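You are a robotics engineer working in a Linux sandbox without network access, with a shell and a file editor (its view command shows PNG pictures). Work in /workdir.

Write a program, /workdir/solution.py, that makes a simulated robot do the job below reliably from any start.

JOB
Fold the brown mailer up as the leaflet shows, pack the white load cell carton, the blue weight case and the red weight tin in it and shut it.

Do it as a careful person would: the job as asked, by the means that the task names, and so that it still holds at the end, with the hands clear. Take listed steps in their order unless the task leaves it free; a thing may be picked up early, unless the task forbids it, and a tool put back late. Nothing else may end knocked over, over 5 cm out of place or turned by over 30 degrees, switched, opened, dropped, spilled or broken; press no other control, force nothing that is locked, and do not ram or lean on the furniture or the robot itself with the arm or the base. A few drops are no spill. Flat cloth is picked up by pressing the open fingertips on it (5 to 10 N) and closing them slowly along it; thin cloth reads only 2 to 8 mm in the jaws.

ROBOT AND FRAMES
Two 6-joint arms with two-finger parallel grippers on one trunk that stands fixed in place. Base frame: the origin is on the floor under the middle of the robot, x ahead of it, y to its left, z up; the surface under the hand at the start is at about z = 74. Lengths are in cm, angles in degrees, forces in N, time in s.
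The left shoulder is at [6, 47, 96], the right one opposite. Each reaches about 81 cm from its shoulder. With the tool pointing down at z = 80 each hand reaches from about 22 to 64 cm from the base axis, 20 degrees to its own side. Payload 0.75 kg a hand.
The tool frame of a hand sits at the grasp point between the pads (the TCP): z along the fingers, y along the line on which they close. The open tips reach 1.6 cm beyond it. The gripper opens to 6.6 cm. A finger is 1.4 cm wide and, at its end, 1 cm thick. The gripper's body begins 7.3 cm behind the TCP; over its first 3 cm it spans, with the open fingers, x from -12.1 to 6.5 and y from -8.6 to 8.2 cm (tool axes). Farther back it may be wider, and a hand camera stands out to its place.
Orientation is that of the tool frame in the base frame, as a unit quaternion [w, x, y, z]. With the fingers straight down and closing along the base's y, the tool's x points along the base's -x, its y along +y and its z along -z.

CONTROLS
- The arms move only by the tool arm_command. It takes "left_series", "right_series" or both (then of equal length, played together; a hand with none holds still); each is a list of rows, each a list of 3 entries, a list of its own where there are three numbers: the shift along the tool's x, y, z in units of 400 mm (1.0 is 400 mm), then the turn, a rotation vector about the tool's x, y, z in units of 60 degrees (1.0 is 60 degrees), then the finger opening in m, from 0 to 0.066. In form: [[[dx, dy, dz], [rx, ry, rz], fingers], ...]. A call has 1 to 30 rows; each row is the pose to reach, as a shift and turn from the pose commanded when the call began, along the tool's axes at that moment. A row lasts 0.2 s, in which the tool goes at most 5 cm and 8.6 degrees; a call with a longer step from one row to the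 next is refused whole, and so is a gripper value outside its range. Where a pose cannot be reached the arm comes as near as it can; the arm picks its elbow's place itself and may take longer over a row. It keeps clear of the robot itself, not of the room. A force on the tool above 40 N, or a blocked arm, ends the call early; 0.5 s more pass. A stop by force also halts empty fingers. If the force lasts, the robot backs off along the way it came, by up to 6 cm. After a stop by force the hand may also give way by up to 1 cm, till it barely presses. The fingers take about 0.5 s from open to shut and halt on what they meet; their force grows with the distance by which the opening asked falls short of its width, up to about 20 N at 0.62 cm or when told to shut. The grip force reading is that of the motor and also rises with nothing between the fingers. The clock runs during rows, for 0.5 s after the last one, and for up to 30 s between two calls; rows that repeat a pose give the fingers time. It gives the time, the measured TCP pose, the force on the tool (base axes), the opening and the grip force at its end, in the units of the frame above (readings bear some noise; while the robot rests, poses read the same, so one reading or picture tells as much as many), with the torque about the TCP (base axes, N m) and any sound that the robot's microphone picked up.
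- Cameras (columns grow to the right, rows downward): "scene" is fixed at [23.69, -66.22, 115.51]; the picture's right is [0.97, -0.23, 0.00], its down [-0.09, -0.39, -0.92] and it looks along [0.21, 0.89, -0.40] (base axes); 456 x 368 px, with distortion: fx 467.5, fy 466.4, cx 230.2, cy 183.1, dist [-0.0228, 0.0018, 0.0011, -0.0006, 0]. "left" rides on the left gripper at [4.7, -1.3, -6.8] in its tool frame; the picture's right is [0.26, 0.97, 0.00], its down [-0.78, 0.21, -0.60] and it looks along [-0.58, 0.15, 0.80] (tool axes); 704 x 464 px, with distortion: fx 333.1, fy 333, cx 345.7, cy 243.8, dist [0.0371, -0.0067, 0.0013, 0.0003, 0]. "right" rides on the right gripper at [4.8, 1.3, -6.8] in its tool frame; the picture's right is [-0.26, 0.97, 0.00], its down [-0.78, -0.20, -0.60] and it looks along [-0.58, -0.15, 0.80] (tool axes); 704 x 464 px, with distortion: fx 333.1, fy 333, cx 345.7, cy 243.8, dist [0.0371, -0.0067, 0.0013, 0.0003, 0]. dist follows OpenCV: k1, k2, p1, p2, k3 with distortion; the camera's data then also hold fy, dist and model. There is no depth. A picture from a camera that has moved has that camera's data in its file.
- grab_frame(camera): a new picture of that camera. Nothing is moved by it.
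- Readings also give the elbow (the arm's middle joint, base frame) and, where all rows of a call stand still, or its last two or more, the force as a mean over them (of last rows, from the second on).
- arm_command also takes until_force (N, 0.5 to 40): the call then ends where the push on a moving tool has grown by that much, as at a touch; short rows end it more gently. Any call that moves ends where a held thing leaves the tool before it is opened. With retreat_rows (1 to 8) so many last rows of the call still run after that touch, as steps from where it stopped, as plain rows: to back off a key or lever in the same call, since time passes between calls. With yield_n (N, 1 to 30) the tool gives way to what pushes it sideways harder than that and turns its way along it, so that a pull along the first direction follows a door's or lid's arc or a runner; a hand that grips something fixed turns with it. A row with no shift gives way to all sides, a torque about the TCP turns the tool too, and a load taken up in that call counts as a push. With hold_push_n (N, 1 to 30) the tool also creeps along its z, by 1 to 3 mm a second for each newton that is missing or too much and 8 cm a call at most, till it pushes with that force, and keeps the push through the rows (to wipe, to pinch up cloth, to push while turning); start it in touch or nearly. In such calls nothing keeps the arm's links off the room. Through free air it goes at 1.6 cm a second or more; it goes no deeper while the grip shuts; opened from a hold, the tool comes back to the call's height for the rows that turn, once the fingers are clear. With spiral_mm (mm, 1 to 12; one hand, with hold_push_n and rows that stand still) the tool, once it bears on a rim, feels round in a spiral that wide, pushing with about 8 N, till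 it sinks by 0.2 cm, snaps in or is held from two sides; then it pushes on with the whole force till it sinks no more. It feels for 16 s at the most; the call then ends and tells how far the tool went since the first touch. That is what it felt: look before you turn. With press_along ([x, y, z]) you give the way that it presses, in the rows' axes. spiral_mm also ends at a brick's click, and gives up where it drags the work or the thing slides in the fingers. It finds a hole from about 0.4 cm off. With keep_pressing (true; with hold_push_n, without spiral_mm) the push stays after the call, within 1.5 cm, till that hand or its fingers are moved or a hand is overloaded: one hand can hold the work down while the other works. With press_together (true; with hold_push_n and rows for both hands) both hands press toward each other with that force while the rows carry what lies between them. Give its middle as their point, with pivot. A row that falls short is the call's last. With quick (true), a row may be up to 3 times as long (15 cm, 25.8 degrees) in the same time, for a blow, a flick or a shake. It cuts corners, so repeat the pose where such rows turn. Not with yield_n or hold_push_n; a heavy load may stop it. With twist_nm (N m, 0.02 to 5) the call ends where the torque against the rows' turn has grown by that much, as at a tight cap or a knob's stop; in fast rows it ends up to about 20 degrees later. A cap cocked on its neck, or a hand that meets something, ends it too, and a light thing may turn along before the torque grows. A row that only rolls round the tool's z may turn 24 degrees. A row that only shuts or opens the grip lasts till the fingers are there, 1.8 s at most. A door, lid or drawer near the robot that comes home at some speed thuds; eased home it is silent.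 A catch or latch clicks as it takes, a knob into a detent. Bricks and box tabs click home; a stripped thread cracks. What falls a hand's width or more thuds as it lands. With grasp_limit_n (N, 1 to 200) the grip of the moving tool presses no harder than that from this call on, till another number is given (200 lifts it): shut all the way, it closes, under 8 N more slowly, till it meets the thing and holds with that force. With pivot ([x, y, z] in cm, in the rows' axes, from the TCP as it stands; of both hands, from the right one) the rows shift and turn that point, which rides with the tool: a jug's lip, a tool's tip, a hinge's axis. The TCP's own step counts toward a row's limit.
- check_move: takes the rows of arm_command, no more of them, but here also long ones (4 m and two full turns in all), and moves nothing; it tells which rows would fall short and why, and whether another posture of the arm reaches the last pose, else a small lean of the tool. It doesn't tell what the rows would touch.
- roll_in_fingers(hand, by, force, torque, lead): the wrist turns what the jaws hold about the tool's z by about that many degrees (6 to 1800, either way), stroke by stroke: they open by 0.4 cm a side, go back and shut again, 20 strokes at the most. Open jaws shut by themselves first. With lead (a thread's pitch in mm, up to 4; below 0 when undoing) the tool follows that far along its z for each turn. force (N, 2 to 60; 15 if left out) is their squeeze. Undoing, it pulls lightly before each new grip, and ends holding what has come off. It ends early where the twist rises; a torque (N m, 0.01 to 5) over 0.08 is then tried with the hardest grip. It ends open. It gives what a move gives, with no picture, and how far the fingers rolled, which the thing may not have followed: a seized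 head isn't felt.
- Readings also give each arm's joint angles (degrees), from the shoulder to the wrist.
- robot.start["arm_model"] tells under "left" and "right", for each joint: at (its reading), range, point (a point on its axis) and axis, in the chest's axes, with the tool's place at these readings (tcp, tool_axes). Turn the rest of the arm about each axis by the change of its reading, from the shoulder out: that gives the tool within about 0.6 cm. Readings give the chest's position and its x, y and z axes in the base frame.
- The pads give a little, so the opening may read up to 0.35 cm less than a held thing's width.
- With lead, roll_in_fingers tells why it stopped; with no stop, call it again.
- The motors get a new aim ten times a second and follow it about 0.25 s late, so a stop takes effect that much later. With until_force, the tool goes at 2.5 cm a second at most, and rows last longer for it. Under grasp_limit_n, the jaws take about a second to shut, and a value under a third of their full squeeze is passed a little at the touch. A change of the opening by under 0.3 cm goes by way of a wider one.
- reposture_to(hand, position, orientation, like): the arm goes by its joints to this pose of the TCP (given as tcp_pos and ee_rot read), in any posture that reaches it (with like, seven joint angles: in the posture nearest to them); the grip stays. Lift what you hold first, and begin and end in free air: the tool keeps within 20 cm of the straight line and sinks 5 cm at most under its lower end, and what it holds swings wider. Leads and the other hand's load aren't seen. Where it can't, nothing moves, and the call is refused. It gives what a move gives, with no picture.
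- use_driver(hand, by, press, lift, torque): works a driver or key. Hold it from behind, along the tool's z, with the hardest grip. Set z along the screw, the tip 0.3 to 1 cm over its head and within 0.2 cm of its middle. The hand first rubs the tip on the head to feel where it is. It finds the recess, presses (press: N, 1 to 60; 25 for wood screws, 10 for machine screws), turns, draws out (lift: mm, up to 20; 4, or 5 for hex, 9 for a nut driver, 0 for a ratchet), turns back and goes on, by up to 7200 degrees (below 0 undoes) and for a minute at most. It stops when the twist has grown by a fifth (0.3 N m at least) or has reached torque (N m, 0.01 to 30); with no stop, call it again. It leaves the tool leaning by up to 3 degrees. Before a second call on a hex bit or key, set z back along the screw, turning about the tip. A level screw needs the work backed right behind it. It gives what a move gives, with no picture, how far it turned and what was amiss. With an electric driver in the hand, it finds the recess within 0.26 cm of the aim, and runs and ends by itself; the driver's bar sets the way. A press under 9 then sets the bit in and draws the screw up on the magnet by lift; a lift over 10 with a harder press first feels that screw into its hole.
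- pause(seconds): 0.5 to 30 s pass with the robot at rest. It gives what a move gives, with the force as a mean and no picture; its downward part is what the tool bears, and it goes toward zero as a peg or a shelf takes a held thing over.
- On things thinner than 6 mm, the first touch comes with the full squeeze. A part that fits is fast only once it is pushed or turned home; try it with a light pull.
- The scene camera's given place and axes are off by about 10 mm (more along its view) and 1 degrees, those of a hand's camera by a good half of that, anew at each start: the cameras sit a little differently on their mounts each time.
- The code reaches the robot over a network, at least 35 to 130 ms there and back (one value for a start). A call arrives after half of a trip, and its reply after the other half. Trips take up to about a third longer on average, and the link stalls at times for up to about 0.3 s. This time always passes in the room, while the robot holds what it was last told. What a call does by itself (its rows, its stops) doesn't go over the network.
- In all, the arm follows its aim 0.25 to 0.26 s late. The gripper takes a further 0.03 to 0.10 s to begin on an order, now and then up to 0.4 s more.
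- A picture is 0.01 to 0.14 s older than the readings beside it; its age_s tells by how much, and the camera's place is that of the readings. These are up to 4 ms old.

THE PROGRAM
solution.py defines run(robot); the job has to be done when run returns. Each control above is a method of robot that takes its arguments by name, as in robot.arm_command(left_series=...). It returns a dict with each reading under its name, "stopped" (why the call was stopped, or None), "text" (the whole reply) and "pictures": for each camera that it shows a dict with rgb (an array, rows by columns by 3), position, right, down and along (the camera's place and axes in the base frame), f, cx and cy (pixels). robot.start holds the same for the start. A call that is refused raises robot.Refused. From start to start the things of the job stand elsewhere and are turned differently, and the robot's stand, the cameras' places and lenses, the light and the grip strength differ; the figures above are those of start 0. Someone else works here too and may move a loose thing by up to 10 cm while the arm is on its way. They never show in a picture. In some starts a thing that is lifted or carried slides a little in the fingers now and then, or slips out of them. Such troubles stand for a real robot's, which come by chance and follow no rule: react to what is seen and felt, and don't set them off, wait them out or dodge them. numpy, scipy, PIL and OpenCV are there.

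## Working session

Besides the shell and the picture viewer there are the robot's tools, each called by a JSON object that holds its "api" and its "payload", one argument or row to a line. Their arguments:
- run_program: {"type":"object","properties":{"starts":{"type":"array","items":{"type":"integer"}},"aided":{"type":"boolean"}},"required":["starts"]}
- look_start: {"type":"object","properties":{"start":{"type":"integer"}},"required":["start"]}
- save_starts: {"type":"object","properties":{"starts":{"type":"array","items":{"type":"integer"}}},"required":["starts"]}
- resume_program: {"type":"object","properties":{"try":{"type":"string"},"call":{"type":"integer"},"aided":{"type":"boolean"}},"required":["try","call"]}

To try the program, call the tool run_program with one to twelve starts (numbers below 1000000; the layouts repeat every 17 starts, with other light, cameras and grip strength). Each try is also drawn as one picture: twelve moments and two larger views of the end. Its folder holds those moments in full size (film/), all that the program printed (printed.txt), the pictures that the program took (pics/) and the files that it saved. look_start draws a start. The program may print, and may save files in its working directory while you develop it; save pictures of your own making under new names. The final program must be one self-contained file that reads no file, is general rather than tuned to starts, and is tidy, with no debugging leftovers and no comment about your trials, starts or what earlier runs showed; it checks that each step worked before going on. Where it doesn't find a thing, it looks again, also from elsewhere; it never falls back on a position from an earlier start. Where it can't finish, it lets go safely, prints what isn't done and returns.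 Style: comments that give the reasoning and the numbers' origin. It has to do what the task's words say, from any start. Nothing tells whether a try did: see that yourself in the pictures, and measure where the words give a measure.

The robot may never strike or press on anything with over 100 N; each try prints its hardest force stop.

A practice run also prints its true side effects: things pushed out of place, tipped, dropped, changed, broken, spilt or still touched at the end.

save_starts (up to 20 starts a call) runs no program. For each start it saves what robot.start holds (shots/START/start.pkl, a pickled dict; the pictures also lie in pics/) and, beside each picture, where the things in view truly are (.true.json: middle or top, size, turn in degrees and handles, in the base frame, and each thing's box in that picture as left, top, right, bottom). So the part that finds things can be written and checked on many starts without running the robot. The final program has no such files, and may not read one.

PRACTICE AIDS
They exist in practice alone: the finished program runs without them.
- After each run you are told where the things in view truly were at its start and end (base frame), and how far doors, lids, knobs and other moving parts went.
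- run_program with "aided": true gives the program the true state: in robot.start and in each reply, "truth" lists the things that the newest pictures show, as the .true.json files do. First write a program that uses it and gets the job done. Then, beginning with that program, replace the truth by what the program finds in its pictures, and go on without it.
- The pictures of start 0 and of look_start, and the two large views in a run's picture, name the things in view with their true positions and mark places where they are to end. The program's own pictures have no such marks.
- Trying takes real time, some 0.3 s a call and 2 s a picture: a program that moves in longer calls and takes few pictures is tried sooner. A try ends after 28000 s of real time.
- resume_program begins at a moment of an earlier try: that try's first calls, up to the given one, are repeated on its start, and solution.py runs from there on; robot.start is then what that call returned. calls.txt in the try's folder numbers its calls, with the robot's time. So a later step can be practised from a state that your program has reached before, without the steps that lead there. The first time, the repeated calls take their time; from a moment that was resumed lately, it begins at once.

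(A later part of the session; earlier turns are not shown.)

View /workdir/pics/m.png

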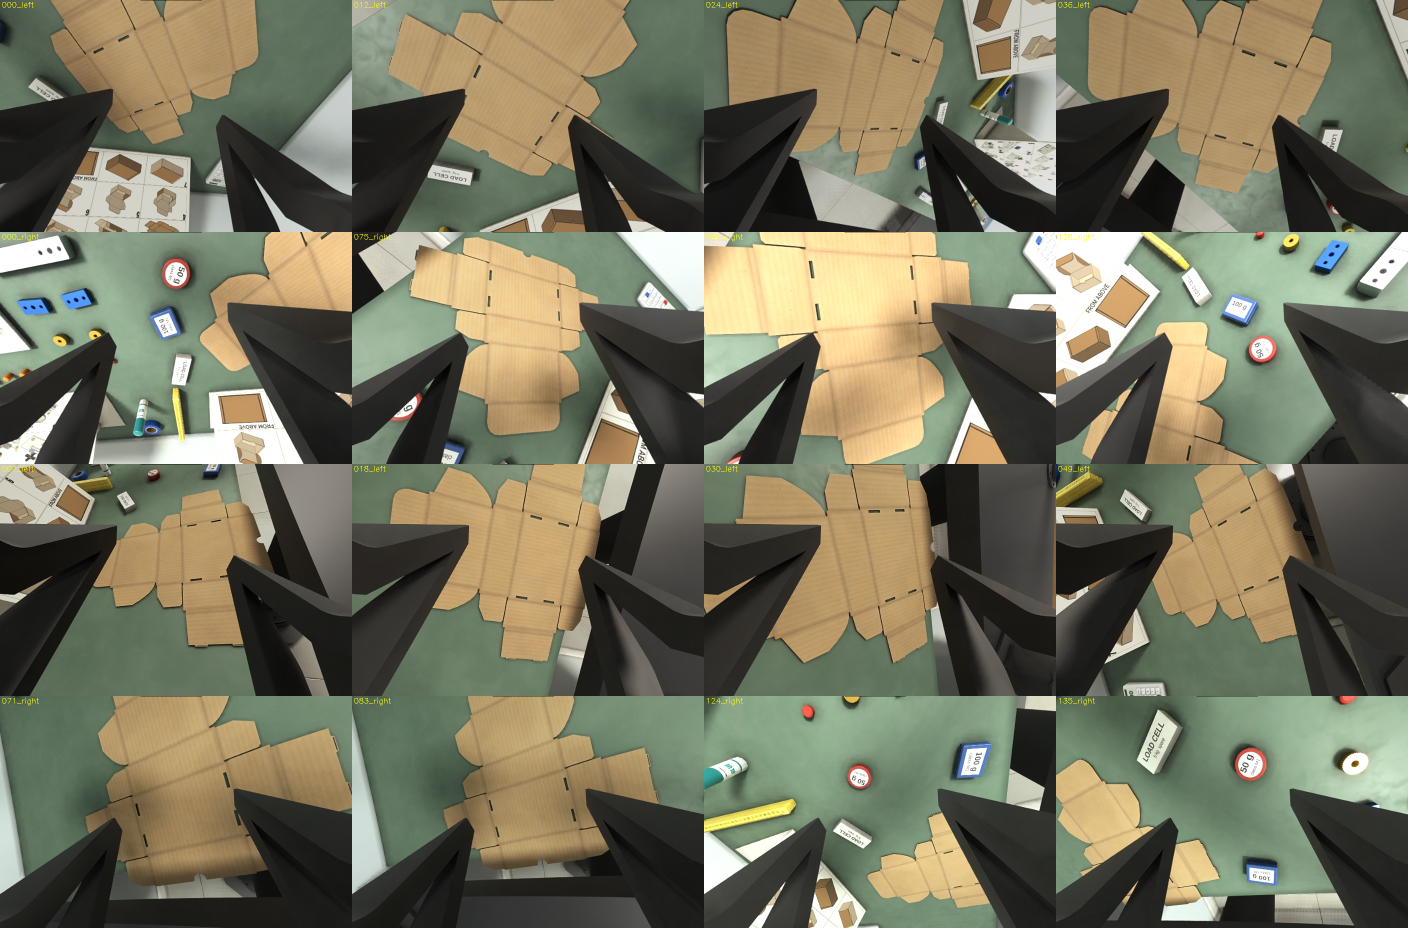

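```bash
cd /workdir; ls; ls dev; wc -l dev/*.py
```

```text
dev
pics
runs
shots
solution.py
start0
base.py
carve.py
clr.py
collect.py
core0.py
core1.py
exp1.py
exp2.py
exp_common.py
fing.py
fing2.py
fit4.pkl
flat0.py
geo.py
lag.py
lay.py
mk.sh
mont.py
rect.py
steps.py
t1.py
t2.py
t3.py
t4.py
t5.py
t6.py
t7.py
t8.py
t9.py
tmp.pkl
top.py
   30 dev/base.py
   24 dev/carve.py
   61 dev/clr.py
   29 dev/collect.py
   80 dev/core0.py
  120 dev/core1.py
   35 dev/exp1.py
   71 dev/exp2.py
   37 dev/exp_common.py
   62 dev/fing.py
   40 dev/fing2.py
   58 dev/flat0.py
   24 dev/geo.py
   51 dev/lag.py
   30 dev/lay.py
   13 dev/mont.py
   27 dev/rect.py
  244 dev/steps.py
   19 dev/t1.py
   37 dev/t2.py
   17 dev/t3.py
   17 dev/t4.py
   28 dev/t5.py
   16 dev/t6.py
   17 dev/t7.py
   11 dev/t8.py
    7 dev/t9.py
   17 dev/top.py
 1222 total
```

```bash
cd /workdir/dev; cat core1.py geo.py exp2.py
```

```text
import math
import numpy as np, cv2
from scipy.spatial.transform import Rotation as Rot
HANDS=('left','right')
SIDE={'left':1,'right':-1}
TIP=1.6
DOWN = np.diag([-1.,1,-1])
def V(*a): return np.array(a,float)
def unit(v): v=np.asarray(v,float); return v/np.linalg.norm(v)
def rot(v): return cv2.Rodrigues(np.asarray(v,float))[0]
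def rotvec(R): return Rot.from_matrix(R).as_rotvec()
def rx(d): return rot([math.radians(d),0,0])
def ry(d): return rot([0,math.radians(d),0])
def rz(d): return rot([0,0,math.radians(d)])
def quat_to_R(q): return Rot.from_quat([q[1], q[2], q[3], q[0]]).as_matrix()
def pose(p,R):
    T=np.eye(4);T[:3,:3]=R;T[:3,3]=p;return T
def inv(T): return pose(-T[:3,:3].T@T[:3,3],T[:3,:3].T)
def apply(T,P): return np.asarray(P,float)@T[:3,:3].T+T[:3,3]
def shift(x,y,z): return pose([x,y,z],np.eye(3))
def blend(A,B,s): return pose(A[:3,3]+(B[:3,3]-A[:3,3])*s,A[:3,:3]@rot(rotvec(A[:3,:3].T@B[:3,:3])*s))
def gap(A,B): return np.linalg.norm(A[:3,3]-B[:3,3]),math.degrees(np.linalg.norm(rotvec(A[:3,:3].T@B[:3,:3])))
def tool(yaw=0,lean=0,towards=0):
    """fingers down turned by yaw, then the hand leans by lean so that its body goes towards azimuth"""
    a=math.radians(towards)
    return rot(V(-math.sin(a),math.cos(a),0)*math.radians(lean))@rz(yaw)@DOWN
L1,L2,L3=30.58,30.0,19.97+TIP
def chain(h,T):
    """T: tip pose. returns joint angles, points, axes or None"""
    S=V(6,47*SIDE[h],96); z=T[:3,2]; W=T[:3,3]-L3*z; d=W-S
    r=math.hypot(d[0],d[1]); D=np.linalg.norm(d)
    out=V(d[0],d[1],0)/r; up=V(0,0,1); lat=np.cross(up,out)
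    c=min(1,(L1*L1+D*D-L2*L2)/(2*L1*D))
    el=math.atan2(d[2],r)+math.acos(c)
    E=S+L1*(out*math.cos(el)+up*math.sin(el)); f=unit(W-E)
    pit=np.cross(f,z); bend=math.degrees(math.atan2(np.linalg.norm(pit),f@z)); pit=unit(pit)
    roll=math.degrees(math.atan2(np.cross(lat,pit)@f,lat@pit))
    y=T[:3,1]
    spin=math.degrees(math.atan2(np.cross(pit,y)@z,pit@y))
    q=V(math.degrees(math.atan2(d[1],d[0])),78.7-math.degrees(el),11.3+math.degrees(el-math.asin(f[2])),roll,bend,spin)
    return q,np.array([S,S,E,W,W,W]),np.array([up,lat,lat,f,pit,z]),D
def forward(h,q):
    az,el=math.radians(q[0]),math.radians(78.7-q[1]); fe=el+math.radians(11.3-q[2]); out=V(math.cos(az),math.sin(az),0); up=V(0,0,1)
    f=out*math.cos(fe)+up*math.sin(fe); W=V(6,47*SIDE[h],96)+L1*(out*math.cos(el)+up*math.sin(el))+L2*f
    pit=rot(f*math.radians(q[3]))@np.cross(up,out); z=rot(pit*math.radians(q[4]))@f; y=rot(z*math.radians(q[5]))@pit
    return pose(W+L3*z,np.c_[np.cross(y,z),y,z])
def wrist_way(h,A,B,n=None):
    "poses from A to B: straight for the tip, by the joints for the turn"
    qa,qb=chain(h,A)[0],chain(h,B)[0]; n=n or int(max(abs(qb-qa))/12)+1
    return [pose(A[:3,3]+(B[:3,3]-A[:3,3])*s,forward(h,qa+(qb-qa)*s)[:3,:3]) for s in np.linspace(0,1,n+1)[1:-1]]+[B]
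def margin(h,T):
    q,_,_,D=chain(h,T)
    return min(70-q[1],126-q[4],175-abs(q[5]),175-abs(q[3]),q[4]-8,(60.4-D)*10)

def twist(x): return pose(x[3:],rot(x[:3]))
def bend(h,T,dq):
    q,P,A,_=chain(h,T); D=np.eye(4)
    for j in range(6):
        R=rot(A[j]*math.radians(dq[j])); D=D@pose(P[j]-R@P[j],R)
    return D@T
def jac(h,T):
    q,P,A,_=chain(h,T); return np.r_[np.cross(A,T[:3,3]-P).T,A.T]
def joint_diff(h,A,B):
    J=jac(h,A); W=np.diag([1,1,1,20,20,20.]); J=W@J
    e=W@np.r_[B[:3,3]-A[:3,3],rotvec(B[:3,:3]@A[:3,:3].T)]
    return np.degrees(np.linalg.solve(J.T@J+np.eye(6)*0.3,J.T@e))
STIFF=V(43,265,227,10,37,10)
class Arm:
    def __init__(s,h):
        s.h=h; s.off=np.zeros(6); s.base=np.eye(4); s.way=np.zeros(6)
        s.play=V(0.08,0.8,0.3,0.18,0.2,0.18); s.bias=V(0,0.6,-0.2,0,0.2,0)
    def true(s,T): return s.base@bend(s.h,T,s.off)
    def motor(s,T): return bend(s.h,inv(s.base)@T,-s.off)
    def lag(s): return s.bias-s.play*s.way
class Bot:
    def __init__(s, robot):
        s.r=robot; s.last=robot.start; s.arm={h:Arm(h) for h in HANDS}
        s.cmd={h:s.read(h) for h in HANDS}
        s.grip={h:min(6.6,s.last[h+'_gripper_width']) for h in HANDS}
        s.aim={h:s.read(h) for h in HANDS}
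    def read(s,h):
        return pose(s.last[h+'_tcp_pos'],quat_to_R(s.last[h+'_ee_rot']))@shift(0,0,TIP)
    def tip(s,h): return s.arm[h].true(s.read(h))
    def play(s,series,learn=True,**kw):
        n=max(len(v) for v in series.values())
        for i in range(0,n,30):
            args={};cmds={}
            for h,v in series.items():
                a=s.arm[h]; B=inv(s.cmd[h]@shift(0,0,-TIP)); rows=[]; cmds[h]=[s.cmd[h]]
                for k in range(i,min(n,i+30)):
                    T,g,F=v[min(k,len(v)-1)]
                    a.way=np.clip(a.way+joint_diff(h,s.aim[h],T)/0.1,-1,1); s.aim[h]=T
                    X=a.motor(T); dq=-a.lag()
                    if F is not None: dq=dq+np.degrees((jac(h,X)[:len(F)].T@F)/100/STIFF)
                    X=bend(h,X,dq)
                    d,t=gap(cmds[h][-1]@shift(0,0,-TIP),X@shift(0,0,-TIP)); X=blend(cmds[h][-1],X,min(1,4.8/max(d,1e-6),8.4/max(t,1e-6)))
                    cmds[h].append(X); D=B@X@shift(0,0,-TIP); s.grip[h]=g
                    rows.append([(D[:3,3]/40).tolist(),(np.degrees(rotvec(D[:3,:3]))/60).tolist(),float(np.clip(g/100,0,0.066))])
                args[h+'_series']=rows
            s.last=s.r.arm_command(**args,**kw)
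            for h in series: s.cmd[h]=cmds[h][-1]
            extra=[l for l in s.last['text'].split('\n') if not l.startswith(('left_','right_','chest','time','left joints','right joints','stops so far')) and "as much as was asked" not in l]
            if extra: print('   !!',[e[:170] for e in extra])
            if s.last['stopped'] or any('out of reach' in l for l in extra):
                for h in series: s.cmd[h]=s.read(h); s.aim[h]=s.tip(h)
                if 'left the tool' not in str(s.last['stopped']): raise RuntimeError('stop')
                return False
        if learn:
            for h in series:
                a=s.arm[h]; e=joint_diff(h,s.cmd[h],s.read(h))
                a.bias+=0.6*(e-a.lag())
        return True
    def path(s,h,Ts,g=None,step=3.0,hold=0,F=None):
        g=s.grip[h] if g is None else g; A=s.aim[h]; rows=[]
        for B in Ts:
            d,a=gap(A,B); n=max(1,int(math.ceil(max(d/step,a/min(6.5,step*5)))))
            rows+=[(blend(A,B,k/n),g,F) for k in range(1,n+1)]; A=B
        return rows+[rows[-1]]*hold
    def move(s,h,*Ts,g=None,step=3.0,hold=0,F=None,**kw):
        return s.play({h:s.path(h,Ts,g,step,hold,F)},**kw)
CARD=0.3
def _both(half): return half+[(x,-y) for x,y in half[::-1]]
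def _panels():
    ear=[(5.9,8.5),(5.9,13.2),(6.3,13.65),(9.6,13.65),(11.0,11.05),(11.15,8.5)]
    P={'base':(None,(0,0),(1,0),_both([(-5.65,8.82),(5.65,8.82)])),
       'front':('base',(-5.65,0),(-1,0),_both([(-5.65,8.5),(-11.35,8.5),(-11.35,1.05),(-10.6,0.75)])),
       'back':('base',(5.65,0),(1,0),_both([(5.65,8.5),(11.42,8.5)])),
       'lid':('back',(11.42,0),(1,0),_both([(11.42,7.7),(22.35,7.7)])),
       'tuck':('lid',(22.35,0),(1,0),_both([(22.35,7.25),(25.3,7.25),(26.2,7.07),(26.93,6.58),(27.42,5.85),(27.6,4.95)]))}
    for n,s in (('L',1),('R',-1)):
        side={'fear':('front',8.5,[(-x,y) for x,y in ear]),'bear':('back',8.5,ear),
              'outer':('base',8.82,[(-5.78,8.82),(-5.78,14.65),(5.78,14.65),(5.78,8.82)]),
              'top':(n+'outer',14.65,[(-5.35,14.65),(-5.35,15.3),(5.35,15.3),(5.35,14.65)]),
              'inner':(n+'top',15.3,[(-5.35,15.3),(-5.05,20.78),(5.05,20.78),(5.35,15.3)]),
              'wing':('lid',7.7,[(11.7,7.7),(11.75,8.35),(12.1,9.1),(12.7,10.05),(14.2,11.3),(16.25,12.55),(20,12.55),(21.75,7.7)])}
        for k,(par,y,poly) in side.items(): P[n+k]=(par,(0,s*y),(0,s),[(a,s*b) for a,b in poly])
    return {k:(par,V(*h,CARD/2),np.cross(V(*n,0),V(0,0,1)),np.array(poly,float)) for k,(par,h,n,poly) in P.items()}
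PANELS=_panels()
def frames(ang):
    F={}
    for k,(par,h,axis,_) in PANELS.items():
        R=rot(axis*math.radians(ang.get(k,0))); F[k]=(F[par] if par else np.eye(4))@pose(h-R@h,R)
    return F
def spot(ang,k,x,y,z=CARD/2): return apply(frames(ang)[k],V(x,y,z))
import pickle,base64
np.set_printoptions(suppress=True,linewidth=170,precision=2)
CAL={'left':([0.48,-0.1,-0.64-0.25,-1.23,2.44,-0.71],[-0.21,0.14,-0.29,0.53,-0.11,-0.08-0.2]),'right':([0.54,0.63,-0.71-0.12,-1.22,-1.33,1.99],[0.46,-0.11,-0.46,-0.54,0.17,0.27])}
NAMES={'front wall':'front','back wall':'back','lid':'lid','tuck flap':'tuck'}
for _n,_s in(('L','left'),('R','right')):
    NAMES.update({_s+' '+a:_n+b for a,b in(('front ear','fear'),('back ear','bear'),('outer wall','outer'),('wall top','top'),('inner wall','inner'),('lid wing','wing'))})
def nat(lean,towards,spin=0): return tool(towards+180+spin,lean,towards)
class Count:
    def __init__(s,r,n): s.r=r; s.n=n; s.start=r.start
    def __getattr__(s,k):
        def f(**kw): s.n+=1; return getattr(s.r,k)(**kw)
        return f
class Exp(Bot):
    def __init__(s,robot):
        st=pickle.loads(base64.b64decode(STATE)) if STATE else {}
        super().__init__(Count(robot,st.pop('n',0))); s.M=np.eye(4); s.tilt=0; s.ang={}; s.things={}; s.log=[]; s.held=None
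        for h in HANDS:
            dq,bb=CAL[h]; s.arm[h].off=V(*dq); s.arm[h].base=shift(35,0,74)@twist(np.r_[np.radians(bb[:3]),bb[3:]])@shift(-35,0,-74); s.aim[h]=s.tip(h)
        for h,d in st.pop('arms',{}).items(): s.arm[h].__dict__.update(d)
        s.upd(robot.start); s.M0=s.M.copy(); s.__dict__.update(st)
    def ckpt(s,name):
        s.upd(s.last)
        pickle.dump(dict(n=s.r.n,cmd=s.cmd,aim=s.aim,grip=s.grip,M0=s.M0,ang=s.ang,things=s.things,held=s.held,arms={h:s.arm[h].__dict__ for h in HANDS}),open(f'ck_{name}.pkl','wb')); print('CKPT',name,s.r.n)
    def upd(s,r):
        for t in r.get('truth') or []:
            s.things[t['name']]=t
            if t['name']=='brown mailer': s.M=pose([*t['centre'][:2],74],rz(t['yaw']+90)); s.tilt=t['tilt']
            elif 'now' in t and t['name'][13:] in NAMES: s.ang[NAMES[t['name'][13:]]]=t['now']
        s.seen={NAMES.get(t['name'][13:]) for t in r.get('truth') or []}
    def sync(s): s.upd(s.last); s.M0=s.M.copy()
    def at(s,h): return inv(s.M0)@s.tip(h)
    def say(s,label,h,keys=None):
        r=s.last; s.upd(r); D=inv(s.M0)@s.M
        print(f"{r['time_s']:4.0f} {label:7s}",h[0],s.at(h)[:3,3].round(1),'e',(s.M0[:3,:3].T@(s.tip(h)-s.aim[h])[:3,3]).round(1),'F',np.round(r[h+'_force']).astype(int),'g',round(r[h+'_gripper_width'],1),'M',D[:2,3].round(1),round(math.degrees(math.atan2(D[1,0],D[0,0]))),s.tilt,' '.join(f"{k}{'=' if k in s.seen else '~'}{v:.0f}" for k,v in s.ang.items() if (abs(v)>1 if keys is None else k in keys.split())))
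    def shot(s,c):
        r=s.r.grab_frame(camera=c); s.log.append((c,r['pictures'][c],{k:v for k,v in s.last.items() if k!='pictures'},r.get('truth')))
        s.last['truth']=r.get('truth'); s.upd(r)
    def wait(s,t):
        while t>0: s.last=s.r.pause(seconds=min(30,t)); t-=30
    def W(s,h,p,R):
        T=s.M0@pose(p,R); X=s.arm[h].motor(T)
        if margin(h,X)<0: print('   margin',h,p,chain(h,X)[0],chain(h,X)[3])
        return T
    def go(s,h,p,R,**kw): return s.move(h,s.W(h,p,R),**kw)
    def via(s,h,pts,**kw): return s.move(h,*[s.W(h,p,R) for p,R in pts],**kw)
    def settle(s,h,tol=0.12):
        for _ in range(3):
            if gap(s.tip(h),s.aim[h])[0]<tol: break
            s.move(h,s.aim[h],hold=1)
    def hold(s,h,p,R,f=12,g=0,z=0.3,via=None):
        low=min((R@V(x,y,0))[2] for x in(-.7,.7) for y in(-.9-g/2,.9+g/2))
        s.fly(h,s.W(h,[*p,z-low+5],R),g=g,z=84,via=via); s.go(h,[*p,z-low+0.8],R,hold=1)
        s.go(h,[*p,z-low],R,step=0.3,hold=2,F=V(0,0,-f),learn=False); s.say('hold',h,''); s.held=(h,s.aim[h],f,s.tip(h)[:3,3])
    def fly(s,h,B,via=None,z=90,g=None):
        "rise, turn by the joints (over via, in M), come down to B"
        A=s.aim[h]; A=shift(0,0,max(0,z-A[2,3]))@A; B1=shift(0,0,max(0,z-B[2,3]))@B; W=wrist_way(h,A,B1,12)
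        if via is not None:
            m=apply(s.M0,V(*via,0))[:2]-(A[:2,3]+B1[:2,3])/2; W=[shift(*(m*math.sin(math.pi*(i+1)/12)),0)@T for i,T in enumerate(W)]
        s.move(h,A,*W,B,g=g)
    def both(s,h,rows):
        ser={h:rows}
        if s.held:
            o,T,f,p=s.held; ser[o]=[(T,s.grip[o],V(0,0,-f)-(0 if F is None else F[:3]*V(1,1,0))) for _,_,F in rows]
        ok=s.play(ser,learn=False)
        if s.held:
            q=s.tip(o)[:3,3]; s.M0=shift(*((q-p)*V(1,1,0)))@s.M0; s.held=(o,T,f,q)
        return ok
    def up(s,h,d=6,**kw):
        if s.held and s.held[0]==h: s.held=None
        s.move(h,shift(0,0,d)@s.aim[h],step=1.5,**kw)
    def save(s): pickle.dump(s.log,open('log.pkl','wb'))
```

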